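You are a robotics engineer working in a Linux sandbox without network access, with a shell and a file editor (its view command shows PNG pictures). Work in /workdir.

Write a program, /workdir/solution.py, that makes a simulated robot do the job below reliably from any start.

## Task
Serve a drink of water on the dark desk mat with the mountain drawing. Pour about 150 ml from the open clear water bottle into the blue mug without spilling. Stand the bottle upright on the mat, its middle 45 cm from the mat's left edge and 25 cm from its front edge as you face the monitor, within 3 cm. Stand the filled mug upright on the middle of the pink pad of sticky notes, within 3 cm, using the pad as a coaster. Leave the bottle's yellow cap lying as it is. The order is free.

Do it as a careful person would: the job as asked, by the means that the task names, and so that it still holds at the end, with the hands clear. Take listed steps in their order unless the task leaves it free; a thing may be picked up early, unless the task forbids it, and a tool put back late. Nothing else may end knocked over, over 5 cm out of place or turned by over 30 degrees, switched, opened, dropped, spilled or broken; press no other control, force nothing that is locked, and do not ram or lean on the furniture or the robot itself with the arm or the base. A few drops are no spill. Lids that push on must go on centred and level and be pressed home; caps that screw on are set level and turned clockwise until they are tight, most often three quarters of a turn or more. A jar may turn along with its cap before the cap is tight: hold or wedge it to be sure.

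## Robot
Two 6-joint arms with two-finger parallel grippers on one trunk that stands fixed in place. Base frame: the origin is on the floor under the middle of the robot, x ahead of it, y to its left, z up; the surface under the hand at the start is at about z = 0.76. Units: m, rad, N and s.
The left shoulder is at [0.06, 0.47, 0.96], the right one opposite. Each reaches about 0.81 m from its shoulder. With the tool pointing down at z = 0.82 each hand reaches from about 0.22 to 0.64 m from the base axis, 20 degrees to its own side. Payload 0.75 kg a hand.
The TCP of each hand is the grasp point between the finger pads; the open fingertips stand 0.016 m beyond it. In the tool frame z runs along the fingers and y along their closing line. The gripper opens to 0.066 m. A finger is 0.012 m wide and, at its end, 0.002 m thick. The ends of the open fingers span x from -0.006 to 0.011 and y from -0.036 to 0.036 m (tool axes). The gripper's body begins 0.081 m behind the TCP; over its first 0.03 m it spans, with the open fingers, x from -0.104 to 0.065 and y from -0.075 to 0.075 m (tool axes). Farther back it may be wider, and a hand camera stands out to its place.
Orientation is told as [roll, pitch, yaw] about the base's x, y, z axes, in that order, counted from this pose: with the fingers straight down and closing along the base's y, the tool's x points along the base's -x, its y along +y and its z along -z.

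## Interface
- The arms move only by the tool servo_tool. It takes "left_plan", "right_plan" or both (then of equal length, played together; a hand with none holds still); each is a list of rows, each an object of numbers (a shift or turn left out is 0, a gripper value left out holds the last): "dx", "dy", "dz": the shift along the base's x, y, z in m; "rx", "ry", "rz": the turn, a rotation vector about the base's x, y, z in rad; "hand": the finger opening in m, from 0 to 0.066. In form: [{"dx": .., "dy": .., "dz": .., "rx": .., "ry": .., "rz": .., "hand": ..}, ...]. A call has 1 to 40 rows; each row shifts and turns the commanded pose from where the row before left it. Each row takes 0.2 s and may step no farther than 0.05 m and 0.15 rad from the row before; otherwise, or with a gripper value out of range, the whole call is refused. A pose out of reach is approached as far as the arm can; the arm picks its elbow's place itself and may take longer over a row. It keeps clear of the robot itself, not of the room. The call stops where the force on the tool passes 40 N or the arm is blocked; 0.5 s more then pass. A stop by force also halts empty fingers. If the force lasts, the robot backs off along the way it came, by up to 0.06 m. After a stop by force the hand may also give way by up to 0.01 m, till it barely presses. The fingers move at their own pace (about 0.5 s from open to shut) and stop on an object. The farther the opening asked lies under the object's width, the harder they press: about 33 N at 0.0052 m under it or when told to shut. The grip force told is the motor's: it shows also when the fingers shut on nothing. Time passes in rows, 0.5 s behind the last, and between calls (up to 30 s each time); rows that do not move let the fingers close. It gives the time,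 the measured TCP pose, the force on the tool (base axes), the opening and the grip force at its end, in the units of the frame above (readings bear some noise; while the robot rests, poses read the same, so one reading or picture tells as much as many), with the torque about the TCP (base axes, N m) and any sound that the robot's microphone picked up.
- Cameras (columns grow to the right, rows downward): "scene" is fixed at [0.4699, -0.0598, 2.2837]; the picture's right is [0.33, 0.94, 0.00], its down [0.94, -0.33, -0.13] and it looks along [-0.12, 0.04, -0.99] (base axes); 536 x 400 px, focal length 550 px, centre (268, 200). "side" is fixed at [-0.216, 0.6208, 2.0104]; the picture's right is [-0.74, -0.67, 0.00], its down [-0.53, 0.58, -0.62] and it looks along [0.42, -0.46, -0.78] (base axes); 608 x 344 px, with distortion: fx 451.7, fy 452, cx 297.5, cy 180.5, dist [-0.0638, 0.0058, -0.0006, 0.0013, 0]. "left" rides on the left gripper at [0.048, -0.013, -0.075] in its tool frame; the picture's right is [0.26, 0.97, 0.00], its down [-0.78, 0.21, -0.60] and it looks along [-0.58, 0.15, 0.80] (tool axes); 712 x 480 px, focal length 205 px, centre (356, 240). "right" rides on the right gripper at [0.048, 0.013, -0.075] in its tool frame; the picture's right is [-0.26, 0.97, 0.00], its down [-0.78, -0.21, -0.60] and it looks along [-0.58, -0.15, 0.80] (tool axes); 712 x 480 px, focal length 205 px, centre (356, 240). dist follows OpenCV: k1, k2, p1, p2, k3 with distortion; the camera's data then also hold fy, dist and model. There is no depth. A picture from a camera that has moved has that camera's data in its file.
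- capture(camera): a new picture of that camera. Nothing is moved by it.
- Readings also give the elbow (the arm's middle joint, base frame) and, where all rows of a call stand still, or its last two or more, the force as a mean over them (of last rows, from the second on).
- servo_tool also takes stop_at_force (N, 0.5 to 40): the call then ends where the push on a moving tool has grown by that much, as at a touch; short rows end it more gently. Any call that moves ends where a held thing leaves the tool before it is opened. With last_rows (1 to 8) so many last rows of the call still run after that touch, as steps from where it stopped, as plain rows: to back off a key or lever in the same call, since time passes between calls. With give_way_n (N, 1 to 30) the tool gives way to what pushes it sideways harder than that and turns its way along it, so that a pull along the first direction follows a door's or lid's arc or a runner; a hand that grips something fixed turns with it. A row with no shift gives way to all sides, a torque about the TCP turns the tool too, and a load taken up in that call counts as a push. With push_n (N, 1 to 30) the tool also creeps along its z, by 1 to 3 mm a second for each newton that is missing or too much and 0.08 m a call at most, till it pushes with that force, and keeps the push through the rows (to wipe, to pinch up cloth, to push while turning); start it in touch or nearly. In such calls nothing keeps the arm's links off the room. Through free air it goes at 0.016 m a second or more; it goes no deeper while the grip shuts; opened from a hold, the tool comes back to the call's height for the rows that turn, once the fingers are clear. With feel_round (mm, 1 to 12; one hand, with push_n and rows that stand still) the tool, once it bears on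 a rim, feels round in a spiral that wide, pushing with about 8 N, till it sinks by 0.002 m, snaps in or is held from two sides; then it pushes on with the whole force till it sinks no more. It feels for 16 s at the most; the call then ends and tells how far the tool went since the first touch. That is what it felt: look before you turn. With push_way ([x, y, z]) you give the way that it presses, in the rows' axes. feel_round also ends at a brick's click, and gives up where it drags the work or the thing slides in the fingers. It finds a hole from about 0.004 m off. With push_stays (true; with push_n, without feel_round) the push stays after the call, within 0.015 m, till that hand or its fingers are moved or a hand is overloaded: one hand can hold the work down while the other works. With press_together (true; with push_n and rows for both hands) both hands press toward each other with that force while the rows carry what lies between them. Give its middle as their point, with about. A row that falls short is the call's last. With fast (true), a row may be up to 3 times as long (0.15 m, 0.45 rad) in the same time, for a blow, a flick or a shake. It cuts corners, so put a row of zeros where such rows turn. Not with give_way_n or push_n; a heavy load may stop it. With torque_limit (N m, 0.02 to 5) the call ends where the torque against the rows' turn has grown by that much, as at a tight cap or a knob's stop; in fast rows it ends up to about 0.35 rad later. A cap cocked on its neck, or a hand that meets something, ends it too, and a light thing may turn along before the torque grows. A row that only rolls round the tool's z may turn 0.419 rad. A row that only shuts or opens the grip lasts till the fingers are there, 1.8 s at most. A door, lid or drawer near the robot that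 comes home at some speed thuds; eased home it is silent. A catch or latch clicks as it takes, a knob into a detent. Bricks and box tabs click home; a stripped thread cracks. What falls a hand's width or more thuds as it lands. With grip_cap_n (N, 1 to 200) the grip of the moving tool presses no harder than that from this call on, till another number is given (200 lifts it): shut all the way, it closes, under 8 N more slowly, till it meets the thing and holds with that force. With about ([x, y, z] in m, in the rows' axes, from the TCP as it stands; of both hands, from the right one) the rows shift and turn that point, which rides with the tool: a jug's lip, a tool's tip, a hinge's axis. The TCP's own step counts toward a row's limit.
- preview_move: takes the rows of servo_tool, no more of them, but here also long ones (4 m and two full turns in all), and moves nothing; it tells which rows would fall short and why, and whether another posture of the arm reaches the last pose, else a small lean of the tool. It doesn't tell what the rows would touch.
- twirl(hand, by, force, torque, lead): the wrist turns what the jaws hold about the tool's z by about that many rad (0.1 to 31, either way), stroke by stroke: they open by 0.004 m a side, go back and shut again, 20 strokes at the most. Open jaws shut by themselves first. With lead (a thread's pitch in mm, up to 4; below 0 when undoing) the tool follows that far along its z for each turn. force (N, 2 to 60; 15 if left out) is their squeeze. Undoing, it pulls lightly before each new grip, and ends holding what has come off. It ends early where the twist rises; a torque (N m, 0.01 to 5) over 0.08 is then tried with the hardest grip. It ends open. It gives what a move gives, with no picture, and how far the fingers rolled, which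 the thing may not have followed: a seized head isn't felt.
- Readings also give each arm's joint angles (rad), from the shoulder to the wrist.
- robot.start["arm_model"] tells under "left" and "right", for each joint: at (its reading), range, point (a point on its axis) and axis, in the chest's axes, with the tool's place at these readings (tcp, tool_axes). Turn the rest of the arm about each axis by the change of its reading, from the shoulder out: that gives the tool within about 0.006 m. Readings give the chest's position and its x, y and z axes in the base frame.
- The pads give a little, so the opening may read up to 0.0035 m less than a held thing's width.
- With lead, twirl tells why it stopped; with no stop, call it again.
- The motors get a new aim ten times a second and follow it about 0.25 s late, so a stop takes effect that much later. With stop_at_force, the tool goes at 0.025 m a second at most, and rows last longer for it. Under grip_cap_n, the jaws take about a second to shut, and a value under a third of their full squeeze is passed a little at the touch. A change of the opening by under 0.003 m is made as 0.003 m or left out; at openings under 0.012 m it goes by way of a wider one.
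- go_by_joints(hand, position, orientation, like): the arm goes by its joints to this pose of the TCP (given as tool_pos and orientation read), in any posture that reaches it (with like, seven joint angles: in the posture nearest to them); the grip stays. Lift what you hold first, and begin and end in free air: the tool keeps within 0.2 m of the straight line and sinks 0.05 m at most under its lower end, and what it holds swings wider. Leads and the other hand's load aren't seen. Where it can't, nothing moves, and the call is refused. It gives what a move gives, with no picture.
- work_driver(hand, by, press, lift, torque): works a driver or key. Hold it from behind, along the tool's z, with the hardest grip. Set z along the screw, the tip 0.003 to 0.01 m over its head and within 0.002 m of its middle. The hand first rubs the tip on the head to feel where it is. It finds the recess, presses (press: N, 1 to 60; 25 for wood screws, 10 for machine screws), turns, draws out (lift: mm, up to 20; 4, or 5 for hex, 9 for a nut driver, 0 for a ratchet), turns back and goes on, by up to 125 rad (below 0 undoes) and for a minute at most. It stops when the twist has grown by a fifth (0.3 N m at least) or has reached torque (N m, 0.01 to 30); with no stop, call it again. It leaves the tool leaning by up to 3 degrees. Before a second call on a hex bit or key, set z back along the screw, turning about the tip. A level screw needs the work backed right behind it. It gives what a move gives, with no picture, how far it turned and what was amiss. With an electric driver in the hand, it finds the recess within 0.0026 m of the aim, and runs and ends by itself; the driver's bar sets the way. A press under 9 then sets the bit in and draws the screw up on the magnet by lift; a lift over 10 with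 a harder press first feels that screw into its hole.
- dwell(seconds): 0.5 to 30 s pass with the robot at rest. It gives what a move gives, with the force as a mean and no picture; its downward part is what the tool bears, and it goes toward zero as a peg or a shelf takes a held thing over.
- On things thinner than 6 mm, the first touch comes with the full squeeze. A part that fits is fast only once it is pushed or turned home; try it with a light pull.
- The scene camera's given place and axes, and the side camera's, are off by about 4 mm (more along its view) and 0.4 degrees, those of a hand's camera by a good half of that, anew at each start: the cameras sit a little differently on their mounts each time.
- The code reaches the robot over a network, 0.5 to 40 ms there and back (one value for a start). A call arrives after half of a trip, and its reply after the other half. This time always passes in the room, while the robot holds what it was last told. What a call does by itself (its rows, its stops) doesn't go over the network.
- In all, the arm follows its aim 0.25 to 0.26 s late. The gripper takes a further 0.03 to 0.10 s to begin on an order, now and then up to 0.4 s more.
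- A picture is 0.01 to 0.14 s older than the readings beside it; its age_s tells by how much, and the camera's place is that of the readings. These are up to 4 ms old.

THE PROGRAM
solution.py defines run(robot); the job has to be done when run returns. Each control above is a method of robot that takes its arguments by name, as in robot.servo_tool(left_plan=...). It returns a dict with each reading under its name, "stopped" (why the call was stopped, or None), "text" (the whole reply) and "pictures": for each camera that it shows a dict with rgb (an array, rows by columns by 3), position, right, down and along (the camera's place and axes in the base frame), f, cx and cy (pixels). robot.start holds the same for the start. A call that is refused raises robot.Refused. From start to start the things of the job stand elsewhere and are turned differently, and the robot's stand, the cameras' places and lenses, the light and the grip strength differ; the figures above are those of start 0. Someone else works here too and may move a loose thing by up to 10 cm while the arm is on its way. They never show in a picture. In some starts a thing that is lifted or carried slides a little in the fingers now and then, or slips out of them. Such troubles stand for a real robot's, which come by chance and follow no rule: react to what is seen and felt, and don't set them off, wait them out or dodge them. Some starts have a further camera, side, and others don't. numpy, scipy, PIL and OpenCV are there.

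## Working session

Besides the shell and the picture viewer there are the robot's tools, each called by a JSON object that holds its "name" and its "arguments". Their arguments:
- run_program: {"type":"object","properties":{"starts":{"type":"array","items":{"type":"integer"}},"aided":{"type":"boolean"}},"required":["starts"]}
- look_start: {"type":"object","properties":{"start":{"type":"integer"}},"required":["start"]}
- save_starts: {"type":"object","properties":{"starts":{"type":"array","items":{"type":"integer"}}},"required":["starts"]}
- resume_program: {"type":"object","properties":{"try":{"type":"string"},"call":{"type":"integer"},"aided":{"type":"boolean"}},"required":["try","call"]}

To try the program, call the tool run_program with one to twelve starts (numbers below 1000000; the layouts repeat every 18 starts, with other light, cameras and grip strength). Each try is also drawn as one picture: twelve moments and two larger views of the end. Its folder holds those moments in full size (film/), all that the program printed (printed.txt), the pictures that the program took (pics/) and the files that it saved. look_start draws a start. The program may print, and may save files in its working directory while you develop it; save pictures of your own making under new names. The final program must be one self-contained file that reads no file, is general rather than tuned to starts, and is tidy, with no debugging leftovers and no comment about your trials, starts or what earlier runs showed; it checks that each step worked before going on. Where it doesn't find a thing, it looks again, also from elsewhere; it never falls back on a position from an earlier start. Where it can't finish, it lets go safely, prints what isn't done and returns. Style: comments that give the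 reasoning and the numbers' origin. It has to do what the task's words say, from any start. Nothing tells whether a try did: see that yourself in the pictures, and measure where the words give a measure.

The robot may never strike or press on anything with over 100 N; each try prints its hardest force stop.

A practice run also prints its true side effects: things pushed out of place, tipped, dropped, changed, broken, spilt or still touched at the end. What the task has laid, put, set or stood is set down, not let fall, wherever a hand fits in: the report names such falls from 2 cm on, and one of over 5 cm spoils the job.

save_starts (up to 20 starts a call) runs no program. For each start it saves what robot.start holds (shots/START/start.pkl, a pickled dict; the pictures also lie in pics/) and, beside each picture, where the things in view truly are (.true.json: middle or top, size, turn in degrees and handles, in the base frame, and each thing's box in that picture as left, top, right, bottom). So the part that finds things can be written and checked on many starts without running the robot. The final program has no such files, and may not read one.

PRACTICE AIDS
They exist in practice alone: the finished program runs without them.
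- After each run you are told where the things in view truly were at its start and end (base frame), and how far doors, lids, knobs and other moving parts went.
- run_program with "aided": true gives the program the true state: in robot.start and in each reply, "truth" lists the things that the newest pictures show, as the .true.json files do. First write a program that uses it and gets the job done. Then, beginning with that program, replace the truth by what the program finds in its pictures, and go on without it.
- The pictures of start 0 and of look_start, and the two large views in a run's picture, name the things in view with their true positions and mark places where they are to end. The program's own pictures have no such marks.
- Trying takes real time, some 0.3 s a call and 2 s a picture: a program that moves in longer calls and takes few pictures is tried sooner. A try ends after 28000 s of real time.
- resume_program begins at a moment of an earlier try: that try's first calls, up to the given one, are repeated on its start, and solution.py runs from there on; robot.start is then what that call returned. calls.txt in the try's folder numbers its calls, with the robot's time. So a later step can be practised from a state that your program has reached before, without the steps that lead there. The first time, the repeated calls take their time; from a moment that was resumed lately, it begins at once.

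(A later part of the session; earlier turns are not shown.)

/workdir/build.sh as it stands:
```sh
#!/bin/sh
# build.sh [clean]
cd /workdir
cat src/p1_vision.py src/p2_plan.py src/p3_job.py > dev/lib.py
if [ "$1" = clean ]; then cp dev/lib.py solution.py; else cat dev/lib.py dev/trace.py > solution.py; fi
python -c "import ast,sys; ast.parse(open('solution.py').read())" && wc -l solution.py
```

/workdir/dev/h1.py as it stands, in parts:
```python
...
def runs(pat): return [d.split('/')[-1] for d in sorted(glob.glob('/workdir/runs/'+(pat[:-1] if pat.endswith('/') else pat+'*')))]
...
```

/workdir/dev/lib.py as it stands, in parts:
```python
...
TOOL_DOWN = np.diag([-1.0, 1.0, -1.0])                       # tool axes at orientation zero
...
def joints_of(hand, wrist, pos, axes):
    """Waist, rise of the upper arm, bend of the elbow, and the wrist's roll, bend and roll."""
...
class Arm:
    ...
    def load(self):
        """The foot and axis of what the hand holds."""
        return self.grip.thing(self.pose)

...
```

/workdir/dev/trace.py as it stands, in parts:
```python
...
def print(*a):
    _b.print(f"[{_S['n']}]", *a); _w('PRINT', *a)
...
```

View /workdir/runs/010_start1012/film.png

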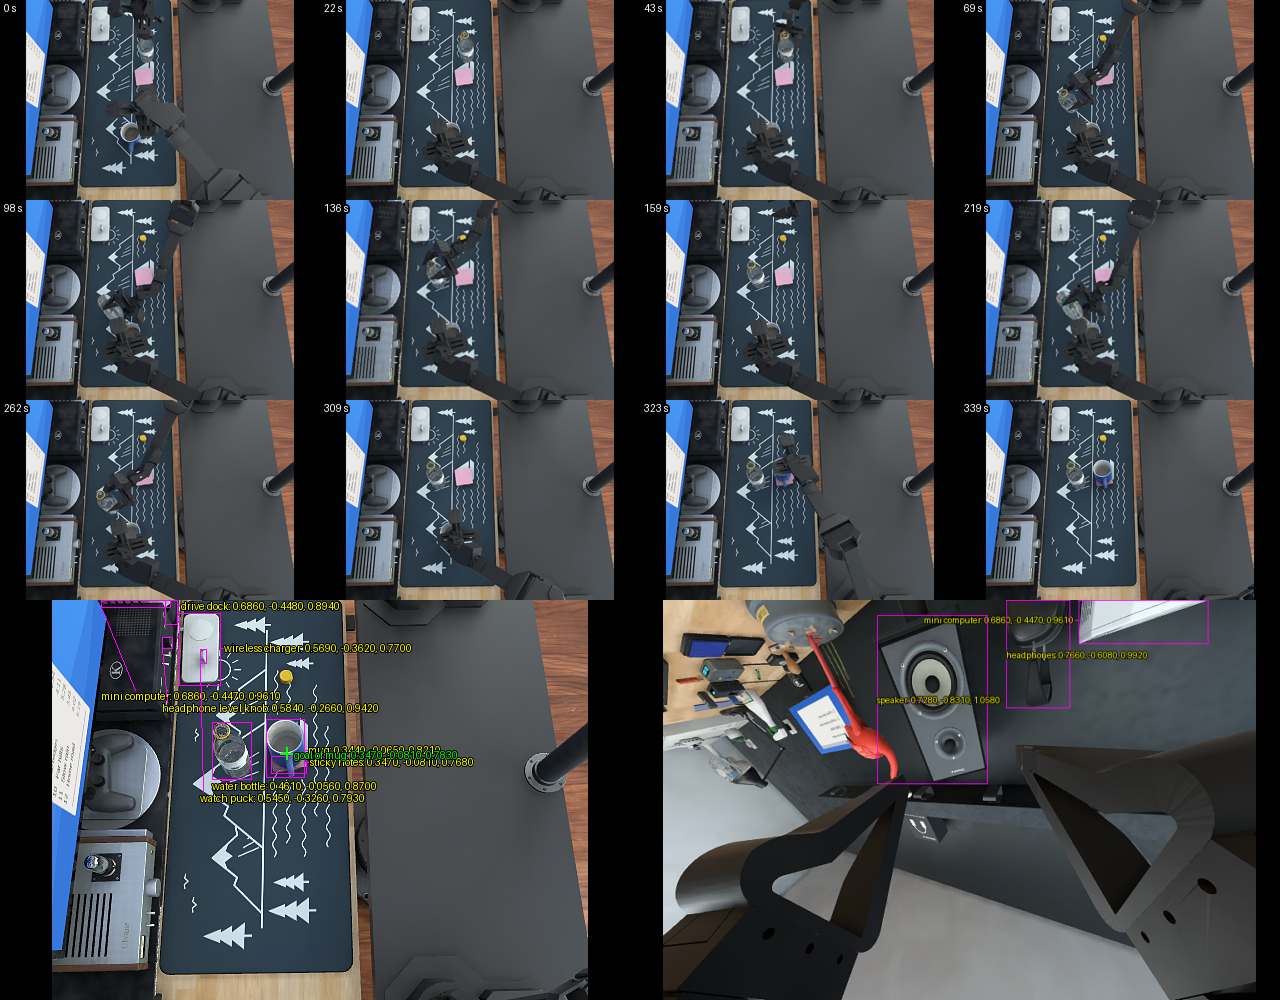

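```bash
cd /workdir; cp solution.py /tmp/final_v1.py; ./build.sh; cat dev/trace.py; cat dev/h1.py | head -40; cat dev/common.py | head -40
```

```text
1789 solution.py


# ======== development wrapper (not part of the final file) ========
import time as _time, pickle as _pickle, traceback as _tb, builtins as _b
np.set_printoptions(precision=1, suppress=True, linewidth=220)
_OUT = None; _LOG = []; _S = dict(t=0.0, n=0, cpu=0.0)
def _w(*a):
    _OUT.write(f"[{_S['n']:3d} {_S['t']:6.1f}] " + ' '.join(str(x) for x in a) + '\n'); _OUT.flush()
def print(*a):
    _b.print(f"[{_S['n']}]", *a); _w('PRINT', *a)
def _mm(v): return np.round(np.asarray(v, float) * 1000, 1)
def _dg(v): return np.round(np.degrees(v), 1)
class _Robot:
    def __init__(s, r): s.r = r; s.start = r.start; s.Refused = r.Refused; s.truth = None
    def __getattr__(s, name):
        def call(**kw):
            t0 = _time.time(); r = getattr(s.r, name)(**kw); _S['n'] += 1
            _S['wall_' + name] = _S.get('wall_' + name, 0) + _time.time() - t0
            if 't' in r: _S['t'] = r['t']
            if r.get('truth'): s.truth = r['truth']
            if name == 'capture':
                _S['pic'] = (_S['n'], kw['camera'], r['pictures'][kw['camera']])
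                tr = {t['name']: (_mm(t['centre']).tolist(), t.get('tilt')) for t in r.get('truth') or [] if t['name'] in ('mug', 'water bottle', 'sticky notes') and 'centre' in t}
                if tr: _w('  truth', tr)
            else:
                extra = [l for l in r['text'].split('\n') if not l.startswith(('left', 'right', 'chest', 't:', 'stops so'))]
                if extra or r['stopped']: _w('  TEXT', extra, r['stopped'])
                _LOG.append(dict(kind=name, n=_S['n'], kw=kw, r={k: v for k, v in r.items() if k not in ('pictures', 'truth', 'text')}))
            return r
        return call
def _wrap(owner, name, show, before=False):
    f = owner[name] if isinstance(owner, dict) else getattr(owner, name)
    def g(*a, **k):
        if before: _w(name, show(a, None))
        t0 = _time.process_time(); r = f(*a, **k); dt = _time.process_time() - t0
        if not before:
            try: _w(' ', name, show(a, r), f'({dt:.1f}s)' if dt > 0.25 else '')
            except Exception as e: _w(' ', name, 'show failed', repr(e))
        return r
    if isinstance(owner, dict): owner[name] = g
    else: setattr(owner, name, g)
def _keep(kind, view, **kw):
    _LOG.append(dict(kind=kind, n=_S['pic'][0], cam=_S['pic'][1], pos=view.pos, axes=view.axes, **kw)); return ''
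def _err(a, r):
    arm = a[0]; pos, axes = pose_of(np.atleast_2d(a[1])[-1]); p, R = arm.pose
    return f"{arm.hand} to {_mm(pos)} err(tool) {_mm(axes.T @ (p - pos))} rot {_dg(axes.T @ turn_between(axes, R))} w {arm.width:.4f} F {arm.reply[arm.hand + '_contact_force']} sl {_mm(arm.slack).round()}"
_G = globals()
_wrap(Arm, 'move', _err)
_wrap(Arm, 'correct', lambda a, r: f"{a[0].hand} offs {_dg(a[0].offsets)} q {_dg(a[0].joints)}")
_wrap(Arm, 'find_camera', lambda a, r: f"{a[0].hand} {_mm(a[0].camera.pos)}")
_wrap(Arm, 'take', lambda a, r: f"{a[0].hand} width {a[0].width} foot(tool) {_mm(a[0].grip.foot)}")
_wrap(Arm, 'set_opening', lambda a, r: f"{a[0].hand} width {a[0].width} at {_mm(a[0].pose[0])}")
_wrap(Arm, 'follow', lambda a, r: _LOG.append(dict(kind='follow', n=_S['n'], hand=a[0].hand, want=joints_of(a[0].hand, a[0].wrist, a[1], a[2]) - a[0].offsets, got=a[0].joints, slack=a[0].slack.copy(), outcome=r)) or (f"load {_mm(a[0].load[0])} tilt {_dg(np.arccos(a[0].load[1][2]))}" if a[0].grip else ''))
_wrap(MatMap, 'locate', lambda a, r: f"span {a[2]} " + ('FAILED' if r is None else f"{_mm(r.pos - a[1].pos)} {_dg(turn_between(a[1].axes, r.axes))}"))
_wrap(_G, 'find_mat', lambda a, r: r and f"{_mm(r[0])} {_dg(r[1])} {_mm(r[2])}")
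for _n in ('find_pad', 'find_cap', 'find_bottle', 'find_mug'):
    _wrap(_G, _n, lambda a, r: f"{_mm(r[0])} q {r[1]:.2f}")
_wrap(_G, 'fit_rim', lambda a, r: f"{_mm(r[0])} q {r[1]:.2f}" + _keep('rim', a[0], start=a[1], fit=r))
_wrap(_G, 'find_handle', lambda a, r: _dg(r))
_fr0 = fit_ring
def fit_ring(*a):
    r = _fr0(*a); _S['qr'] = r[1]
    if a[2]: _w('  fit_ring', f"d {_mm(r[0][0] - a[1][0])} q {r[1]:.2f}", _keep('fit_ring', a[0], start=a[1], fit=r))
    return r
for _n in ('fit_bottle', 'fit_mug'):
    _wrap(_G, _n, lambda a, r, _n=_n: f"foot {_mm(r[0][0])} dlabel {_mm(r[0][0] - a[1][0] + .09 * (r[0][1] - a[1][1]))} lean {_dg(r[0][1][:2])} q {r[1]:.2f}" + _keep(_n, a[0], start=a[1], fit=r[0], q=r[1]))
CLOSE_FITS = {k: (_G[f.__name__], l) for k, (f, l) in CLOSE_FITS.items()}
FINDERS = {k: (_G[f.__name__], l) for k, (f, l) in FINDERS.items()}
_wrap(Job, 'check_load', lambda a, r: f"{a[1].grip.name} height {_mm(-a[1].grip.foot @ a[1].grip.axis)} axis(tool) {_dg(a[1].grip.axis)} loose {a[1].grip.loose} foot {_mm(a[1].load[0])} tilt {_dg(np.arccos(a[1].load[1][2]))}")
_wrap(_G, 'pouring_way', lambda a, r: f"tilt {_dg(a[3][-1])} err {_mm(a[4])} raise {_mm((r - pouring_stance(a[1], a[0].mug - a[4] * np.minimum(a[3] / FIRST_TILT, 1)[:, None], a[2], a[3]))[:, 2].max())}")
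_wrap(_G, 'water_in_mug', lambda a, r: f"{r}" + _keep('water', a[0], start=a[1], fit=r))
_wrap(_G, 'plan_route', lambda a, r: 'NONE' if r is None else f"room {_mm(a[0](r)[[0, -1]])} min {_mm(a[0](r).min())} len {_mm(np.linalg.norm(np.diff(r[:, :3], axis=0), axis=1).sum())}")
_wrap(Job, 'carry_mug', lambda a, r: f"{a[1].hand} pitch {_dg(a[1].grip.stance(np.zeros(3), 0.)[4])} side {np.sign(a[1].grip.foot[1])} az {_dg(a[1].taking)}->{_dg(a[1].setting)} to {_mm(a[1].target)} merit {_mm(a[1].merit)}", True)
_wrap(Job, 'serve', lambda a, r: f"az {_dg(a[1])} watch {_mm(a[2][:3])} {_dg(a[2][3:])}", True)
for _n in ('survey', 'take_bottle', 'stand_bottle', 'pour', 'put_aside', 'lift', 'set_down', 'park', 'keep_track', 'travel', 'carry'):
    _wrap(Job, _n, lambda a, r: '-----', True)
def run(robot):
    global _OUT
    _OUT = open('out.txt', 'w'); t0 = _time.time(); r = _Robot(robot); job = None
    try:
        job = Job(r); job.run()
        d = job.desk; _b.print('bottle-goal', _mm(d.bottle - d.goal), 'mug-pad', _mm(d.mug - d.pad))
    except Exception:
        _w(_tb.format_exc()); raise
    finally:
        _w('wall', _time.time() - t0, 'cpu', _time.process_time(), {k: round(v) for k, v in _S.items() if k.startswith('wall')})
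        _pickle.dump(_LOG, open('log.pkl', 'wb'))
from common import *
from lib import *
import sys,re,ast
np.set_printoptions(precision=1,suppress=True,linewidth=200)
def truths(d):
    T={}
    for l in open(d+'/out.txt'):
        m=re.match(r'\[ *(\d+) +[\d.]+\] +truth (.*)',l)
        if m: T[int(m[1])]=ast.literal_eval(m[2])
    return T
def draw(v,pts_list,box=None,k=1,gamma=.7):
    im=(255*(v.rgb/255.)**gamma).astype(np.uint8); box=box or (0,0,im.shape[1],im.shape[0]); im=cv2.resize(im[box[1]:box[3],box[0]:box[2]],None,fx=k,fy=k,interpolation=cv2.INTER_CUBIC)
    for pts,c in pts_list:
        for u in v.project(pts).reshape(-1,2): cv2.circle(im,tuple(np.round((u+0.5-box[:2])*k-0.5).astype(int)),1,c,-1)
    return im
def mugpts(v,m):
    a=np.linspace(0,2*np.pi,70); dist=np.linalg.norm(np.cross(v.pos-m[0],m[1])); fl=np.arccos(min(MUG_R/dist,.99))
    return np.vstack([on_thing(v,m,a,MUG_R,MUG_H),on_thing(v,m,np.linspace(-fl,fl,20),MUG_R,0.0),on_thing(v,m,[[-fl],[fl]],MUG_R,np.linspace(0,MUG_H,20))])
def runs(pat): return [d.split('/')[-1] for d in sorted(glob.glob('/workdir/runs/'+(pat[:-1] if pat.endswith('/') else pat+'*')))]
if __name__=='__main__':
    ims=[]
    for run in runs('00[67]'):
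        d,L,P=runlog(run+'/'); T=truths(d)
        es=[e for e in L if e['kind']=='fit_held_mug']
        for i,e in enumerate(es):
            v=View(pic(P[e['n']])).placed(e['pos'],e['axes']); (f,u),q=e['fit']
            print(run,e['n'],e['cam'],'prior tilt %.1f fit tilt %.1f true'%(np.degrees(np.arccos(e['start'][1][2])),np.degrees(np.arccos(u[2]))),T[e['n']]['mug'][1],'dz %.1f'%((f+u*.0475)[2]*1000-T[e['n']]['mug'][0][2]),'q %.2f'%q)
            if i==0:
                im=draw(v,[(mugpts(v,e['start']),(0,255,0)),(mugpts(v,(f,u)),(255,0,0))],(100,0,612,400)); cv2.putText(im,run,(5,390),0,.6,(255,255,0),1); ims.append(im)
    sheet(ims,3,'/workdir/v/a.png')
import pickle, json, glob, numpy as np, cv2
from scipy.spatial.transform import Rotation as Rot
def load(st): return pickle.load(open(f'/workdir/shots/{st}/start.pkl','rb'))
def truth(st):
    T={}
    for f in glob.glob(f'/workdir/shots/{st}/pics/*.true.json'):
        for t in json.load(open(f))['things']:
            if 'centre' in t: T[t['name']]=t
    return T
def pic(path):
    p=json.load(open(path.replace('.png','.json'))); p={k:(np.array(v) if isinstance(v,list) else v) for k,v in p.items()}
    p['rgb']=np.ascontiguousarray(cv2.imread(path)[:,:,::-1]); return p
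def sheet(ims,cols,out,rgb=True):
    ims=list(ims)
    while len(ims)%cols: ims.append(np.zeros_like(ims[0]))
    im=np.vstack([np.hstack(ims[i:i+cols]) for i in range(0,len(ims),cols)])
    cv2.imwrite(out,im[:,:,::-1] if rgb and im.ndim==3 else im)
def runlog(run):
    """log entries, and pictures by call number"""
    d=sorted(glob.glob(f'/workdir/runs/{run}*' if not run.endswith('/') else f'/workdir/runs/{run[:-1]}'))[0]; L=pickle.load(open(d+'/log.pkl','rb'))
    ns=[int(l.split()[0]) for l in open(d+'/calls.txt') if 'capture' in l]
    fs=sorted(f for f in glob.glob(d+'/pics/*.png') if not f.split('/')[-1].startswith('000'))
    assert len(ns)==len(fs),(len(ns),len(fs))
    return d,L,dict(zip(ns,fs))
```

{"name": "run_program", "arguments": {"starts": [1012,1020,1021,1022,1023,1024,1025,1030], "aided": true}}

```text
start 1012: the program ran to its end; ended at 213 s after 177 calls; force stops 0; side effects: none; picture: runs/011_start1012/film.png
truly, at the start (base frame, m): water bottle middle [0.331, -0.184, 0.87], turned 122.0 degrees; mug middle [0.396, 0.203, 0.811], turned 90.0 degrees; desk mat top [0.37, -0.04, 0.763], turned -90.0 degrees; sticky notes middle [0.347, -0.081, 0.768], turned -83.0 degrees; headphone level knob middle [0.584, -0.266, 0.942], turned to 0.0 degrees (shut 0.0, open 270.0); lid middle [0.35, -0.28, 0.77], turned -90.0 degrees; desk mat middle [0.41, -0.055, 0.762], turned -90.0 degrees; amplifier volume knob middle [0.591, 0.232, 0.902], turned to 0.0 degrees (shut 0.0, open 270.0); input button middle [0.591, -0.266, 0.898], slid to -0.0 (shut 0.0, open 0.002); computer power button middle [0.589, -0.385, 0.979], slid to -0.0 (shut 0.0, open 0.002); amplifier valve middle [0.67, 0.196, 0.966], turned -90.0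 degrees; headphone amplifier middle [0.67, -0.237, 0.94], turned -90.0 degrees; remote control middle [0.628, -0.104, 0.826], turned -90.0 degrees; watch puck middle [0.545, -0.326, 0.793], turned to 0.0 degrees (shut 0.0, open 88.0); audio converter middle [0.671, -0.233, 0.897], turned -90.0 degrees; remote control middle [0.628, 0.144, 0.826], turned -90.0 degrees
truly, at the end (base frame, m): water bottle middle [0.463, -0.059, 0.87], turned 96.0 degrees; mug middle [0.345, -0.066, 0.821], turned 101.0 degrees; desk mat top [0.37, -0.04, 0.763], turned -90.0 degrees; sticky notes middle [0.347, -0.082, 0.768], turned -83.0 degrees; computer power button middle [0.589, -0.385, 0.979], slid to -0.0 (shut 0.0, open 0.002); mini computer middle [0.686, -0.447, 0.961], turned -91.0 degrees; next track key middle [0.628, -0.523, 0.785], slid to -0.0 (shut 0.0, open 0.003); drive dock middle [0.686, -0.448, 0.894], turned -91.0 degrees; play key middle [0.628, -0.499, 0.785], slid to -0.0 (shut 0.0, open 0.003); previous track key middle [0.628, -0.475, 0.785], slid to -0.0 (shut 0.0, open 0.003); media keypad middle [0.636, -0.499, 0.768], turned -89.0 degrees; headphones middle [0.766, -0.608, 0.992], turned 4.0 degrees; speaker middle [0.728, -0.831, 1.058], turned -117.0 degrees; headphone level knob middle [0.584, -0.266, 0.942], turned to 0.0 degrees (shut 0.0, open 270.0); wireless charger middle [0.569, -0.362, 0.77], turned -89.0 degrees; watch puck middle [0.545, -0.326, 0.793], turned to 0.0 degrees (shut 0.0, open 88.0)
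truly, parts that move: headphone level knob turns from 0 (shut) to 270 (open) degrees: 0 at the start, 0 to 0 on the way, 0 at the end; amplifier volume knob turns from 0 (shut) to 270 (open) degrees: 0 at the start, 0 to 0 on the way, 0 at the end; input button slides from 0 (shut) to 2 (open) mm: -0 at the start, -0 to -0 on the way, -0 at the end; computer power button slides from 0 (shut) to 2 (open) mm: -0 at the start, -0 to -0 on the way, -0 at the end; watch puck turns from 0 (shut) to 88 (open) degrees: 0 at the start, 0 to 0 on the way, 0 at the end; monitor screen turns from 0 (shut) to 14 (open) degrees: -0 at the start, -0 to -0 on the way, -0 at the end; laptop lid turns from 0 (shut) to 125 (open) degrees: 0 at the start, 0 to 0 on the way, 0 at the end; amplifier gain switch turns from 0 (shut) to 34 (open) degrees: -0 at the start, -0 to -0 on the way, -0 at the end
[41] The cap now stands at [ 0.4 -0.3].
[123] The mug holds 149 ml.
[138] The cap now stands at [ 0.3 -0.3].
[177] Done: the drink is served.
bottle-goal [ 1.  -1.6  0. ] mug-pad [-0.4 -5.1 10. ]

start 1020: the program ran to its end; ended at 216 s after 183 calls; force stops 0; side effects: none; picture: runs/011_start1020/film.png
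truly, at the start (base frame, m): water bottle middle [0.306, -0.158, 0.87], turned -89.0 degrees; mug middle [0.352, 0.213, 0.811], turned 90.0 degrees; desk mat top [0.37, -0.04, 0.763], turned -90.0 degrees; sticky notes middle [0.307, -0.066, 0.768], turned 15.0 degrees; desk mat middle [0.41, -0.055, 0.762], turned -90.0 degrees; amplifier volume knob middle [0.591, 0.232, 0.902], turned to 0.0 degrees (shut 0.0, open 270.0); lid middle [0.35, -0.28, 0.77], turned -90.0 degrees; headphone level knob middle [0.584, -0.266, 0.942], turned to 0.0 degrees (shut 0.0, open 270.0); amplifier valve middle [0.67, 0.196, 0.966], turned -90.0 degrees; remote control middle [0.628, 0.144, 0.826], turned -90.0 degrees; valve amplifier middle [0.677, 0.258, 0.906], turned -90.0 degrees; portable drive middle [0.682, 0.128, 0.895], turned -90.0 degrees; organiser tray middle [0.647, 0.144, 0.825], turned -90.0 degrees; remote control middle [0.628, -0.104, 0.826], turned -90.0 degrees; monitor screen middle [0.689, 0.03, 1.184], turned to -0.0 degrees (shut 0.0, open 14.0); headphone amplifier middle [0.67, -0.237, 0.94], turned -90.0 degrees
truly, at the end (base frame, m): water bottle middle [0.459, -0.052, 0.87], turned -139.0 degrees; mug middle [0.305, -0.053, 0.821], turned 103.0 degrees; desk mat top [0.37, -0.04, 0.763], turned -90.0 degrees; sticky notes middle [0.307, -0.067, 0.768], turned 15.0 degrees; mini computer middle [0.686, -0.447, 0.961], turned -91.0 degrees; drive dock middle [0.686, -0.448, 0.894], turned -91.0 degrees; previous track key middle [0.628, -0.475, 0.785], slid to -0.0 (shut 0.0, open 0.003); media keypad middle [0.636, -0.499, 0.768], turned -89.0 degrees; headphones middle [0.766, -0.608, 0.992], turned 4.0 degrees; speaker middle [0.728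, -0.831, 1.058], turned -117.0 degrees; headphone level knob middle [0.584, -0.266, 0.942], turned to 0.0 degrees (shut 0.0, open 270.0); wireless charger middle [0.569, -0.362, 0.77], turned -89.0 degrees; watch puck middle [0.545, -0.326, 0.793], turned to 0.0 degrees (shut 0.0, open 88.0); lid middle [0.35, -0.28, 0.77], turned -90.0 degrees; input button middle [0.591, -0.266, 0.898], slid to -0.0 (shut 0.0, open 0.002)
truly, parts that move: amplifier volume knob turns from 0 (shut) to 270 (open) degrees: 0 at the start, 0 to 0 on the way, 0 at the end; headphone level knob turns from 0 (shut) to 270 (open) degrees: 0 at the start, 0 to 0 on the way, 0 at the end; monitor screen turns from 0 (shut) to 14 (open) degrees: -0 at the start, -0 to -0 on the way, -0 at the end; watch puck turns from 0 (shut) to 88 (open) degrees: 0 at the start, 0 to 0 on the way, 0 at the end; computer power button slides from 0 (shut) to 2 (open) mm: -0 at the start, -0 to -0 on the way, -0 at the end; amplifier gain switch turns from 0 (shut) to 34 (open) degrees: -0 at the start, -0 to -0 on the way, -0 at the end; amplifier power switch turns from 0 (shut) to 34 (open) degrees: -0 at the start, -0 to -0 on the way, -0 at the end; screen standby button slides from 0 (shut) to 2 (open) mm: -0 at the start, -0 to -0 on the way, -0 at the end
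[127] The mug holds 154 ml.
[183] Done: the drink is served.
bottle-goal [-1.   2.4  0. ] mug-pad [-0.8 -6.5 10. ]

start 1021: the program ran to its end; ended at 203 s after 171 calls; force stops 0; side effects: none; picture: runs/011_start1021/film.png
truly, at the start (base frame, m): water bottle middle [0.308, -0.275, 0.87], turned 31.0 degrees; mug middle [0.332, 0.097, 0.811], turned 90.0 degrees; desk mat top [0.37, -0.14, 0.763], turned -90.0 degrees; sticky notes middle [0.275, -0.097, 0.768], turned 30.0 degrees; amplifier volume knob middle [0.591, 0.132, 0.902], turned to 0.0 degrees (shut 0.0, open 270.0); headphone level knob middle [0.584, -0.366, 0.942], turned to 0.0 degrees (shut 0.0, open 270.0); desk mat middle [0.41, -0.155, 0.762], turned -90.0 degrees; amplifier valve middle [0.67, 0.096, 0.966], turned -90.0 degrees; lid middle [0.35, -0.38, 0.77], turned -90.0 degrees; remote control middle [0.628, 0.044, 0.826], turned -90.0 degrees; portable drive middle [0.682, 0.028, 0.895], turned -90.0 degrees; valve amplifier middle [0.677, 0.158, 0.906], turned -90.0 degrees; organiser tray middle [0.647, 0.044, 0.825], turned -90.0 degrees; monitor screen middle [0.689, -0.07, 1.184], turned to -0.0 degrees (shut 0.0, open 14.0); headphone amplifier middle [0.67, -0.337, 0.94], turned -90.0 degrees
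truly, at the end (base frame, m): water bottle middle [0.473, -0.165, 0.87], turned -16.0 degrees; mug middle [0.272, -0.088, 0.821], turned 89.0 degrees; desk mat top [0.37, -0.14, 0.763], turned -90.0 degrees; sticky notes middle [0.275, -0.098, 0.768], turned 30.0 degrees; mini computer middle [0.686, -0.547, 0.961], turned -91.0 degrees; headphone level knob middle [0.584, -0.366, 0.942], turned to 0.0 degrees (shut 0.0, open 270.0); lid middle [0.35, -0.38, 0.77], turned -90.0 degrees; drive dock middle [0.686, -0.548, 0.894], turned -91.0 degrees; watch puck middle [0.545, -0.426, 0.793], turned to 0.0 degrees (shut 0.0, open 88.0); wireless charger middle [0.569, -0.462, 0.77], turned -89.0 degrees; monitor power button middle [0.691, -0.396, 1.046], slid to -0.0 (shut 0.0, open 0.002); media keypad middle [0.636, -0.599, 0.768], turned -89.0 degrees; headphone amplifier middle [0.67, -0.337, 0.94], turned -90.0 degrees; headphones middle [0.766, -0.708, 0.992], turned 4.0 degrees; audio converter middle [0.671, -0.333, 0.897], turned -90.0 degrees
truly, parts that move: amplifier volume knob turns from 0 (shut) to 270 (open) degrees: 0 at the start, 0 to 0 on the way, 0 at the end; headphone level knob turns from 0 (shut) to 270 (open) degrees: 0 at the start, 0 to 0 on the way, 0 at the end; monitor screen turns from 0 (shut) to 14 (open) degrees: -0 at the start, -0 to -0 on the way, -0 at the end; watch puck turns from 0 (shut) to 88 (open) degrees: 0 at the start, 0 to 0 on the way, 0 at the end; computer power button slides from 0 (shut) to 2 (open) mm: -0 at the start, -0 to -0 on the way, -0 at the end; input button slides from 0 (shut) to 2 (open) mm: -0 at the start, -0 to -0 on the way, -0 at the end; screen standby button slides from 0 (shut) to 2 (open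) mm: -0 at the start, -0 to -0 on the way, -0 at the end; mute button slides from 0 (shut) to 2 (open) mm: -0 at the start, -0 to -0 on the way, -0 at the end
[153] The mug holds 149 ml.
[171] Done: the drink is served.
bottle-goal [ 9.  -9.4  0. ] mug-pad [-0.4 -7.8 10. ]

start 1022: the program ran to its end; ended at 190 s after 162 calls; force stops 0; side effects: none; picture: runs/011_start1022/film.png
truly, at the start (base frame, m): water bottle middle [0.501, -0.203, 0.87], turned -84.0 degrees; mug middle [0.44, 0.14, 0.811], turned 90.0 degrees; desk mat top [0.42, -0.09, 0.763], turned -90.0 degrees; sticky notes middle [0.354, 0.001, 0.768], turned 63.0 degrees; lid middle [0.4, -0.33, 0.77], turned -90.0 degrees; desk mat middle [0.46, -0.105, 0.762], turned -90.0 degrees; headphone level knob middle [0.634, -0.316, 0.942], turned to 0.0 degrees (shut 0.0, open 270.0); amplifier volume knob middle [0.641, 0.182, 0.902], turned to 0.0 degrees (shut 0.0, open 270.0)
truly, at the end (base frame, m): water bottle middle [0.511, -0.108, 0.87], turned -124.0 degrees; mug middle [0.353, 0.008, 0.821], turned 89.0 degrees; desk mat top [0.42, -0.09, 0.763], turned -90.0 degrees; sticky notes middle [0.354, 0.001, 0.768], turned 63.0 degrees; mini computer middle [0.736, -0.497, 0.961], turned -91.0 degrees; lid middle [0.4, -0.33, 0.77], turned -90.0 degrees; headphone level knob middle [0.634, -0.316, 0.942], turned to 0.0 degrees (shut 0.0, open 270.0); drive dock middle [0.736, -0.498, 0.894], turned -91.0 degrees; watch puck middle [0.595, -0.376, 0.793], turned to 0.0 degrees (shut 0.0, open 88.0); wireless charger middle [0.619, -0.412, 0.77], turned -89.0 degrees; media keypad middle [0.686, -0.549, 0.768], turned -89.0 degrees
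truly, parts that move: headphone level knob turns from 0 (shut) to 270 (open) degrees: 0 at the start, 0 to 0 on the way, 0 at the end; amplifier volume knob turns from 0 (shut) to 270 (open) degrees: 0 at the start, 0 to 0 on the way, 0 at the end; computer power button slides from 0 (shut) to 2 (open) mm: -0 at the start, -0 to -0 on the way, -0 at the end; amplifier power switch turns from 0 (shut) to 34 (open) degrees: -0 at the start, -0 to -0 on the way, -0 at the end; amplifier gain switch turns from 0 (shut) to 34 (open) degrees: -0 at the start, -0 to -0 on the way, -0 at the end; mute button slides from 0 (shut) to 2 (open) mm: -0 at the start, -0 to -0 on the way, -0 at the end; headphone amplifier power switch turns from 0 (shut) to 34 (open) degrees: -0 at the start, -0 to -0 on the way, -0 at the end; screen standby button slides from 0 (shut) to 2 (open) mm: -0 at the start, -0 to -0 on the way, -0 at the end
[145] The mug holds 147 ml.
[162] Done: the drink is served.
bottle-goal [-3.   0.8  0. ] mug-pad [-3.5 -5.1 10. ]

start 1023: the program ran to its end; ended at 324 s after 263 calls; force stops 0; side effects: none; picture: runs/011_start1023/film.png
truly, at the start (base frame, m): water bottle middle [0.446, -0.324, 0.87], turned -163.0 degrees; mug middle [0.447, 0.083, 0.811], turned 90.0 degrees; desk mat top [0.37, -0.19, 0.763], turned -90.0 degrees; sticky notes middle [0.332, -0.269, 0.768], turned -83.0 degrees; headphone level knob middle [0.584, -0.416, 0.942], turned to 0.0 degrees (shut 0.0, open 270.0); input button middle [0.591, -0.416, 0.898], slid to -0.0 (shut 0.0, open 0.002); desk mat middle [0.41, -0.205, 0.762], turned -90.0 degrees; headphone amplifier middle [0.67, -0.387, 0.94], turned -90.0 degrees; lid middle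 [0.35, -0.43, 0.77], turned -90.0 degrees; remote control middle [0.628, -0.254, 0.826], turned -90.0 degrees; computer power button middle [0.589, -0.535, 0.979], slid to -0.0 (shut 0.0, open 0.002); amplifier volume knob middle [0.591, 0.082, 0.902], turned to 0.0 degrees (shut 0.0, open 270.0); audio converter middle [0.671, -0.383, 0.897], turned -90.0 degrees; monitor screen middle [0.689, -0.12, 1.184], turned to -0.0 degrees (shut 0.0, open 14.0); organiser tray middle [0.646, -0.246, 0.825], turned -90.0 degrees; game controller middle [0.695, -0.142, 0.918], turned -84.0 degrees
truly, at the end (base frame, m): water bottle middle [0.463, -0.209, 0.87], turned -137.0 degrees; mug middle [0.332, -0.255, 0.821], turned 75.0 degrees; desk mat top [0.37, -0.19, 0.763], turned -90.0 degrees; sticky notes middle [0.333, -0.269, 0.768], turned -83.0 degrees; lid middle [0.35, -0.43, 0.77], turned -90.0 degrees; computer power button middle [0.589, -0.535, 0.979], slid to -0.0 (shut 0.0, open 0.002); headphone level knob middle [0.584, -0.416, 0.942], turned to 0.0 degrees (shut 0.0, open 270.0); watch puck middle [0.545, -0.476, 0.793], turned to 0.0 degrees (shut 0.0, open 88.0); wireless charger middle [0.569, -0.512, 0.77], turned -89.0 degrees
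truly, parts that move: headphone level knob turns from 0 (shut) to 270 (open) degrees: 0 at the start, 0 to 0 on the way, 0 at the end; input button slides from 0 (shut) to 2 (open) mm: -0 at the start, -0 to -0 on the way, -0 at the end; computer power button slides from 0 (shut) to 2 (open) mm: -0 at the start, -0 to -0 on the way, -0 at the end; amplifier volume knob turns from 0 (shut) to 270 (open) degrees: 0 at the start, 0 to 0 on the way, 0 at the end; monitor screen turns from 0 (shut) to 14 (open) degrees: -0 at the start, -0 to -0 on the way, -0 at the end; watch puck turns from 0 (shut) to 88 (open) degrees: 0 at the start, 0 to 0 on the way, 0 at the end; laptop lid turns from 0 (shut) to 125 (open) degrees: 0 at the start, 0 to 0 on the way, 0 at the end; monitor turntable turns from 0 (shut) to 6 (open) degrees: 0 at the start, 0 to 0 on the way, 0 at the end
[14] Setback: the mug is not where it was.
[15] The mug now stands at [0.5 0.1].
[168] The mug holds 145 ml.
[209] Setback: the mug has slid in the fingers.
[263] Done: the drink is served.
bottle-goal [ 1.  -1.5  0. ] mug-pad [-3.2 -2.2 10. ]

start 1024: the program ran to its end; ended at 209 s after 178 calls; force stops 0; side effects: none; picture: runs/011_start1024/film.png
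truly, at the start (base frame, m): water bottle middle [0.412, -0.289, 0.87], turned -51.0 degrees; mug middle [0.423, 0.046, 0.811], turned 90.0 degrees; desk mat top [0.37, -0.19, 0.763], turned -90.0 degrees; sticky notes middle [0.293, -0.225, 0.768], turned 174.0 degrees; amplifier volume knob middle [0.591, 0.082, 0.902], turned to 0.0 degrees (shut 0.0, open 270.0); amplifier valve middle [0.67, 0.046, 0.966], turned -90.0 degrees; desk mat middle [0.41, -0.205, 0.762], turned -90.0 degrees; remote control middle [0.628, -0.006, 0.826], turned -90.0 degrees; valve amplifier middle [0.677, 0.108, 0.906], turned -90.0 degrees; portable drive middle [0.682, -0.022, 0.895], turned -90.0 degrees; monitor screen middle [0.689, -0.12, 1.184], turned to -0.0 degrees (shut 0.0, open 14.0); headphone level knob middle [0.584, -0.416, 0.942], turned to 0.0 degrees (shut 0.0, open 270.0); organiser tray middle [0.646, -0.006, 0.825], turned -90.0 degrees
truly, at the end (base frame, m): water bottle middle [0.459, -0.197, 0.87], turned -86.0 degrees; mug middle [0.291, -0.21, 0.821], turned 99.0 degrees; desk mat top [0.37, -0.19, 0.763], turned -90.0 degrees; sticky notes middle [0.293, -0.224, 0.768], turned 174.0 degrees; lid middle [0.35, -0.43, 0.77], turned -90.0 degrees; computer power button middle [0.589, -0.535, 0.979], slid to -0.0 (shut 0.0, open 0.002); headphone level knob middle [0.584, -0.416, 0.942], turned to 0.0 degrees (shut 0.0, open 270.0); watch puck middle [0.545, -0.476, 0.793], turned to 0.0 degrees (shut 0.0, open 88.0); wireless charger middle [0.569, -0.512, 0.77], turned -89.0 degrees
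truly, parts that move: amplifier volume knob turns from 0 (shut) to 270 (open) degrees: 0 at the start, 0 to 0 on the way, 0 at the end; monitor screen turns from 0 (shut) to 14 (open) degrees: -0 at the start, -0 to -0 on the way, -0 at the end; headphone level knob turns from 0 (shut) to 270 (open) degrees: 0 at the start, 0 to 0 on the way, 0 at the end; watch puck turns from 0 (shut) to 88 (open) degrees: 0 at the start, 0 to 0 on the way, 0 at the end; computer power button slides from 0 (shut) to 2 (open) mm: -0 at the start, -0 to -0 on the way, -0 at the end; input button slides from 0 (shut) to 2 (open) mm: -0 at the start, -0 to -0 on the way, -0 at the end; laptop lid turns from 0 (shut) to 125 (open) degrees: 0 at the start, 0 to 0 on the way, 0 at the end; screen standby button slides from 0 (shut) to 2 (open) mm: -0 at the start, -0 to -0 on the way, -0 at the end
[117] The mug holds 145 ml.
[178] Done: the drink is served.
bottle-goal [-1.   8.3  0. ] mug-pad [ 0.2 -3.2 10. ]

start 1025: the program ran to its end; ended at 274 s after 220 calls; force stops 0; side effects: none; picture: runs/011_start1025/film.png
truly, at the start (base frame, m): water bottle middle [0.348, -0.187, 0.87], turned -110.0 degrees; mug middle [0.415, 0.2, 0.811], turned 90.0 degrees; desk mat top [0.37, -0.04, 0.763], turned -90.0 degrees; sticky notes middle [0.256, -0.011, 0.768], turned 151.0 degrees; amplifier volume knob middle [0.591, 0.232, 0.902], turned to 0.0 degrees (shut 0.0, open 270.0); desk mat middle [0.41, -0.055, 0.762], turned -90.0 degrees; lid middle [0.35, -0.28, 0.77], turned -90.0 degrees; amplifier valve middle [0.67, 0.196, 0.966], turned -90.0 degrees; headphone level knob middle [0.584, -0.266, 0.942], turned to 0.0 degrees (shut 0.0, open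 270.0); remote control middle [0.628, 0.144, 0.826], turned -90.0 degrees; portable drive middle [0.682, 0.128, 0.895], turned -90.0 degrees; valve amplifier middle [0.677, 0.258, 0.906], turned -90.0 degrees; monitor screen middle [0.689, 0.03, 1.184], turned to -0.0 degrees (shut 0.0, open 14.0); organiser tray middle [0.647, 0.144, 0.825], turned -90.0 degrees; remote control middle [0.628, -0.104, 0.826], turned -90.0 degrees; headphone amplifier middle [0.67, -0.237, 0.94], turned -90.0 degrees
truly, at the end (base frame, m): water bottle middle [0.448, -0.048, 0.87], turned -124.0 degrees; mug middle [0.254, -0.002, 0.821], turned 85.0 degrees; desk mat top [0.37, -0.04, 0.763], turned -90.0 degrees; sticky notes middle [0.256, -0.011, 0.768], turned 151.0 degrees; mini computer middle [0.686, -0.447, 0.961], turned -91.0 degrees; drive dock middle [0.686, -0.448, 0.894], turned -91.0 degrees; headphones middle [0.766, -0.608, 0.992], turned 4.0 degrees; media keypad middle [0.636, -0.499, 0.768], turned -89.0 degrees; speaker middle [0.728, -0.831, 1.058], turned -117.0 degrees; headphone level knob middle [0.584, -0.266, 0.942], turned to 0.0 degrees (shut 0.0, open 270.0); wireless charger middle [0.569, -0.362, 0.77], turned -89.0 degrees; watch puck middle [0.545, -0.326, 0.793], turned to 0.0 degrees (shut 0.0, open 88.0); headphone charging cradle middle [0.766, -0.608, 0.884], turned -90.0 degrees; lid middle [0.35, -0.28, 0.77], turned -90.0 degrees
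truly, parts that move: amplifier volume knob turns from 0 (shut) to 270 (open) degrees: 0 at the start, 0 to 0 on the way, 0 at the end; headphone level knob turns from 0 (shut) to 270 (open) degrees: 0 at the start, 0 to 0 on the way, 0 at the end; monitor screen turns from 0 (shut) to 14 (open) degrees: -0 at the start, -0 to -0 on the way, -0 at the end; watch puck turns from 0 (shut) to 88 (open) degrees: 0 at the start, 0 to 0 on the way, 0 at the end; computer power button slides from 0 (shut) to 2 (open) mm: -0 at the start, -0 to -0 on the way, -0 at the end; laptop lid turns from 0 (shut) to 125 (open) degrees: 0 at the start, 0 to 0 on the way, 0 at the end; amplifier power switch turns from 0 (shut) to 34 (open) degrees: -0 at the start, -0 to -0 on the way, -0 at the end; amplifier gain switch turns from 0 (shut) to 34 (open) degrees: -0 at the start, -0 to -0 on the way, -0 at the end
[69] Setback: the bottle has slid in the fingers.
[201] The mug holds 147 ml.
[220] Done: the drink is served.
bottle-goal [-11.    6.4   0. ] mug-pad [ 2.9 -8.5 10. ]

start 1030: the program ran to its end; ended at 259 s after 220 calls; force stops 0; side effects: none; picture: runs/011_start1030/film.png
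truly, at the start (base frame, m): water bottle middle [0.331, -0.184, 0.87], turned 122.0 degrees; mug middle [0.396, 0.203, 0.811], turned 90.0 degrees; desk mat top [0.37, -0.04, 0.763], turned -90.0 degrees; sticky notes middle [0.347, -0.081, 0.768], turned -83.0 degrees; amplifier volume knob middle [0.591, 0.232, 0.902], turned to 0.0 degrees (shut 0.0, open 270.0); amplifier valve middle [0.67, 0.196, 0.966], turned -90.0 degrees; desk mat middle [0.411, -0.054, 0.762], turned -90.0 degrees; remote control middle [0.628, 0.144, 0.826], turned -90.0 degrees; lid middle [0.35, -0.28, 0.77], turned -90.0 degrees; headphone level knob middle [0.584, -0.266, 0.942], turned to 0.0 degrees (shut 0.0, open 270.0); portable drive middle [0.682, 0.129, 0.895], turned -90.0 degrees; monitor screen middle [0.689, 0.03, 1.184], turned to -0.0 degrees (shut 0.0, open 14.0); valve amplifier middle [0.677, 0.258, 0.906], turned -90.0 degrees; organiser tray middle [0.646, 0.144, 0.825], turned -90.0 degrees; game controller middle [0.695, 0.008, 0.918], turned -84.0 degrees; monitor turntable middle [0.747, 0.022, 1.011], turned to 0.0 degrees (shut 0.0, open 6.0)
truly, at the end (base frame, m): water bottle middle [0.471, -0.062, 0.87], turned 90.0 degrees; mug middle [0.354, -0.064, 0.821], turned 72.0 degrees; desk mat top [0.37, -0.04, 0.763], turned -90.0 degrees; sticky notes middle [0.348, -0.08, 0.768], turned -83.0 degrees; lid middle [0.35, -0.28, 0.77], turned -90.0 degrees
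truly, parts that move: amplifier volume knob turns from 0 (shut) to 270 (open) degrees: 0 at the start, 0 to 0 on the way, 0 at the end; headphone level knob turns from 0 (shut) to 270 (open) degrees: 0 at the start, 0 to 0 on the way, 0 at the end; monitor screen turns from 0 (shut) to 14 (open) degrees: -0 at the start, -0 to -0 on the way, -0 at the end; monitor turntable turns from 0 (shut) to 6 (open) degrees: 0 at the start, 0 to 0 on the way, 0 at the end; computer power button slides from 0 (shut) to 2 (open) mm: -0 at the start, -0 to -0 on the way, -0 at the end; amplifier gain switch turns from 0 (shut) to 34 (open) degrees: -0 at the start, -0 to -0 on the way, -0 at the end; amplifier power switch turns from 0 (shut) to 34 (open) degrees: -0 at the start, -0 to -0 on the way, -0 at the end; screen standby button slides from 0 (shut) to 2 (open) mm: -0 at the start, -0 to -0 on the way, -0 at the end
[14] Setback: the mug is not where it was.
[15] The mug now stands at [0.4 0.3].
[168] The mug holds 145 ml.
[220] Done: the drink is served.
bottle-goal [11.  -7.2  0. ] mug-pad [-0.4 -2.7 10. ]
```

```bash
cd /workdir/dev; cat > f1.py <<'E'
from h1 import *
rows=[]
for run in runs('00[89]')+runs('011'):
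    d='/workdir/runs/'+run; L=pickle.load(open(d+'/log.pkl','rb'))
    r=[]
    for e in L:
        if e['kind']=='servo_tool' and 'right_plan' in e['kw']:
            R=e['r']; 
            if R['right_joint angles'][5]>0 or not .048<R['right_gripper_width']<.064: continue
            axes=Rot.from_euler('xyz',R['right_orientation']).as_matrix()@TOOL_DOWN
            q=joints_of('right',-1,np.array(R['right_tool_pos']),axes)
            r.append((q[2],np.linalg.norm(R['right_contact_force']),bool(R['stopped'])))
    if r:
        r=np.array(r); rows.append(r); print(run,'min bend %.2f maxF %.0f stops %d'%(r[:,0].min(),r[:,1].max(),r[:,2].sum()))
r=np.vstack(rows)
for a,b in zip([0.3,.6,.7,.8,.9,1.0,1.2,1.5,2],[.6,.7,.8,.9,1.0,1.2,1.5,2,3]):
    m=(r[:,0]>=a)&(r[:,0]<b)
    if m.any(): print(a,b,m.sum(),'F median %.0f p95 %.0f max %.0f'%(np.median(r[m,1]),np.percentile(r[m,1],95),r[m,1].max()))
E
python f1.py; grep -n -E "serve|carry_mug" ../runs/011_start1012/out.txt ../runs/011_start1020/out.txt | cut -c1-200
```

```text
008_start11 min bend 0.93 maxF 34 stops 3
008_start13 min bend 1.98 maxF 20 stops 0
008_start14 min bend 1.65 maxF 21 stops 0
008_start15 min bend 1.66 maxF 21 stops 0
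008_start17 min bend 1.71 maxF 23 stops 0
008_start19 min bend 1.73 maxF 21 stops 0
008_start20 min bend 1.35 maxF 22 stops 0
008_start26 min bend 1.71 maxF 22 stops 0
008_start3 min bend 1.93 maxF 22 stops 0
008_start34 min bend 1.57 maxF 22 stops 0
008_start5 min bend 1.99 maxF 20 stops 0
008_start7 min bend 1.20 maxF 22 stops 0
009_start11 min bend 1.18 maxF 25 stops 0
009_start14 min bend 1.70 maxF 21 stops 0
009_start26 min bend 1.72 maxF 21 stops 0
009_start34 min bend 1.57 maxF 23 stops 0
009_start40 min bend 0.91 maxF 30 stops 0
009_start41 min bend 2.00 maxF 21 stops 0
009_start42 min bend 1.72 maxF 23 stops 0
009_start43 min bend 1.24 maxF 22 stops 0
009_start44 min bend 1.74 maxF 21 stops 0
009_start45 min bend 1.67 maxF 22 stops 0
009_start46 min bend 0.99 maxF 27 stops 0
009_start48 min bend 1.02 maxF 29 stops 0
011_start1012 min bend 0.92 maxF 32 stops 0
011_start1020 min bend 0.90 maxF 29 stops 0
011_start1021 min bend 1.98 maxF 21 stops 0
011_start1022 min bend 1.68 maxF 22 stops 0
011_start1023 min bend 1.63 maxF 21 stops 0
011_start1024 min bend 1.56 maxF 23 stops 0
011_start1025 min bend 1.71 maxF 23 stops 0
011_start1030 min bend 1.13 maxF 25 stops 0
0.8 0.9 3 F median 12 p95 26 max 28
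0.9 1.0 119 F median 14 p95 29 max 32
1.0 1.2 64 F median 20 p95 28 max 29
1.2 1.5 104 F median 16 p95 25 max 27
1.5 2 862 F median 13 p95 21 max 23
2 3 525 F median 12 p95 21 max 34
../runs/011_start1012/out.txt:29:[  6    6.5] serve az 38.1 watch [396.4 223.4 954.9] [-76.9  60.    0. ]
../runs/011_start1012/out.txt:515:[143  170.9] carry_mug left pitch 62.0 side 1.0 az -85.7->-77.5 to [345.5 -77.8 773. ] merit 17.7
../runs/011_start1012/out.txt:652:[177  212.7] PRINT Done: the drink is served.
../runs/011_start1020/out.txt:29:[  6    7.1] serve az 46.7 watch [346.3 236.7 954.9] [-68.3  60.    0. ]
../runs/011_start1020/out.txt:552:[150  177.0] carry_mug left pitch 76.0 side -1.0 az -58.4->-50.2 to [305.7 -60.8 773. ] merit 26.0
../runs/011_start1020/out.txt:685:[183  216.3] PRINT Done: the drink is served.
```

```bash
cd /workdir; grep -E "move right|pouring_way|water_in" runs/011_start1012/out.txt | sed -n 14,75p | sed -E 's/err\(tool\).*w 0/w 0/; s/ sl .*//' | cut -c1-140
```

```text
[ 43   78.4]   move right to [434.8 -17.  882.7] w 0.0582 F [8.7, 11.7, -16.6]
[ 44   80.6]   move right to [486.5  70.  882.7] w 0.0582 F [-12.0, -15.5, 3.1]
[ 47   80.6]   pouring_way tilt 45.0 err [0. 0. 0.] raise 0.0 
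[ 48   91.0]   move right to [477.8  81.5 878. ] w 0.0582 F [-10.0, -18.5, 4.4]
[ 49   91.0]   pouring_way tilt 58.0 err [0. 0. 0.] raise 0.0 
[ 50   98.8]   move right to [473.7  86.9 869.9] w 0.0577 F [-8.1, -17.6, 5.7]
[ 51   98.8]   water_in_mug None 
[ 51   98.8]   pouring_way tilt 58.0 err [ 1.  -2.9  2.6] raise 0.0 
[ 52   99.6]   move right to [472.8  89.9 867.4] w 0.0577 F [-9.1, -19.9, 4.9]
[ 53   99.6]   water_in_mug None 
[ 53   99.6]   pouring_way tilt 59.5 err [ 1.4 -5.   3.5] raise 0.0 
[ 54  100.5]   move right to [472.5  91.7 865.1] w 0.0577 F [-8.9, -19.1, 5.2]
[ 55  100.5]   water_in_mug None 
[ 55  100.5]   pouring_way tilt 61.0 err [ 2.  -6.4  3.7] raise 0.0 
[ 56  101.3]   move right to [472.1  92.9 863.6] w 0.0577 F [-10.5, -20.9, 5.4]
[ 57  101.3]   water_in_mug None 
[ 57  101.3]   pouring_way tilt 62.5 err [ 2.5 -7.6  3.2] raise 0.0 
[ 58  102.1]   move right to [471.8  93.8 863. ] w 0.0577 F [-5.6, -11.7, 4.6]
[ 59  102.1]   water_in_mug None 
[ 59  102.1]   pouring_way tilt 64.0 err [ 2.4 -7.7  3.3] raise 0.0 
[ 60  103.0]   move right to [472.5  93.2 862.2] w 0.0577 F [-6.5, -17.8, 4.5]
[ 61  103.0]   water_in_mug None 
[ 61  103.0]   pouring_way tilt 65.5 err [ 2.9 -8.1  2.9] raise 0.0 
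[ 62  103.8]   move right to [472.5  92.9 861.8] w 0.0577 F [-5.1, -9.9, 2.9]
[ 63  103.8]   water_in_mug None 
[ 63  103.8]   pouring_way tilt 67.0 err [ 3.3 -8.7  2.6] raise 0.0 
[ 64  104.6]   move right to [472.6  92.9 861.5] w 0.0577 F [-8.6, -18.8, 4.6]
[ 65  104.6]   water_in_mug None 
[ 65  104.6]   pouring_way tilt 68.5 err [ 3.3 -8.9  2.5] raise 0.0 
[ 66  105.5]   move right to [473.   92.5 861.7] w 0.0577 F [-8.4, -16.8, 2.6]
[ 67  105.5]   water_in_mug None 
[ 67  105.5]   pouring_way tilt 70.0 err [ 2.9 -7.7  3. ] raise 0.0 
[ 68  106.3]   move right to [473.9  90.7 862.6] w 0.0577 F [8.4, 13.6, -7.8]
[ 69  106.3]   water_in_mug None 
[ 69  106.3]   pouring_way tilt 71.5 err [ 3.5 -8.4  2.5] raise 0.0 
[ 70  107.2]   move right to [473.8  90.8 864.6] w 0.0577 F [-1.4, -5.0, -8.4]
[ 71  107.2]   water_in_mug None 
[ 71  107.2]   pouring_way tilt 73.0 err [ 3.6 -8.5  2.5] raise 0.0 
[ 72  108.0]   move right to [474.1  90.4 866.1] w 0.0577 F [13.4, 22.0, -16.7]
[ 73  108.0]   water_in_mug None 
[ 73  108.0]   pouring_way tilt 74.5 err [ 4.2 -9.7  1.7] raise 0.0 
[ 74  108.8]   move right to [473.9  91.1 868.4] w 0.0577 F [4.5, 7.2, -13.8]
[ 75  108.8]   water_in_mug None 
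[ 75  108.8]   pouring_way tilt 76.0 err [  4.3 -10.    1.5] raise 0.0 
[ 76  109.6]   move right to [474.   91.1 870.1] w 0.0577 F [1.0, -1.7, -11.1]
[ 77  109.6]   water_in_mug None 
[ 77  109.6]   pouring_way tilt 77.5 err [  4.4 -10.4   1.5] raise 0.0 
[ 78  110.5]   move right to [474.2  91.1 872.4] w 0.0577 F [12.6, 24.0, -16.5]
[ 79  110.5]   water_in_mug None 
[ 79  110.5]   pouring_way tilt 78.5 err [  4.3 -10.1   1.7] raise 0.0 
[ 80  111.3]   move right to [474.5  90.6 873.7] w 0.0577 F [11.8, 23.3, -16.2]
[ 81  111.3]   water_in_mug None 
[ 81  111.3]   pouring_way tilt 79.5 err [ 4.2 -9.9  1.9] raise 0.0 
[ 82  112.1]   move right to [474.7  90.2 875. ] w 0.0577 F [1.0, 0.3, -4.1]
[ 83  112.1]   water_in_mug None 
[ 83  112.1]   pouring_way tilt 80.5 err [  4.3 -10.    1.9] raise 0.0 
[ 84  112.9]   move right to [474.7  90.2 876.5] w 0.0577 F [-10.7, -21.3, 4.5]
[ 85  112.9]   water_in_mug None 
[ 85  112.9]   pouring_way tilt 81.5 err [  4.2 -10.    2.1] raise 0.0 
[ 86  113.8]   move right to [474.9  90.1 877.8] w 0.0577 F [-10.8, -20.6, 6.1]
[ 87  113.8]   water_in_mug None 
[ 87  113.8]   pouring_way tilt 82.5 err [  4.1 -10.    1.9] raise 0.0 
```

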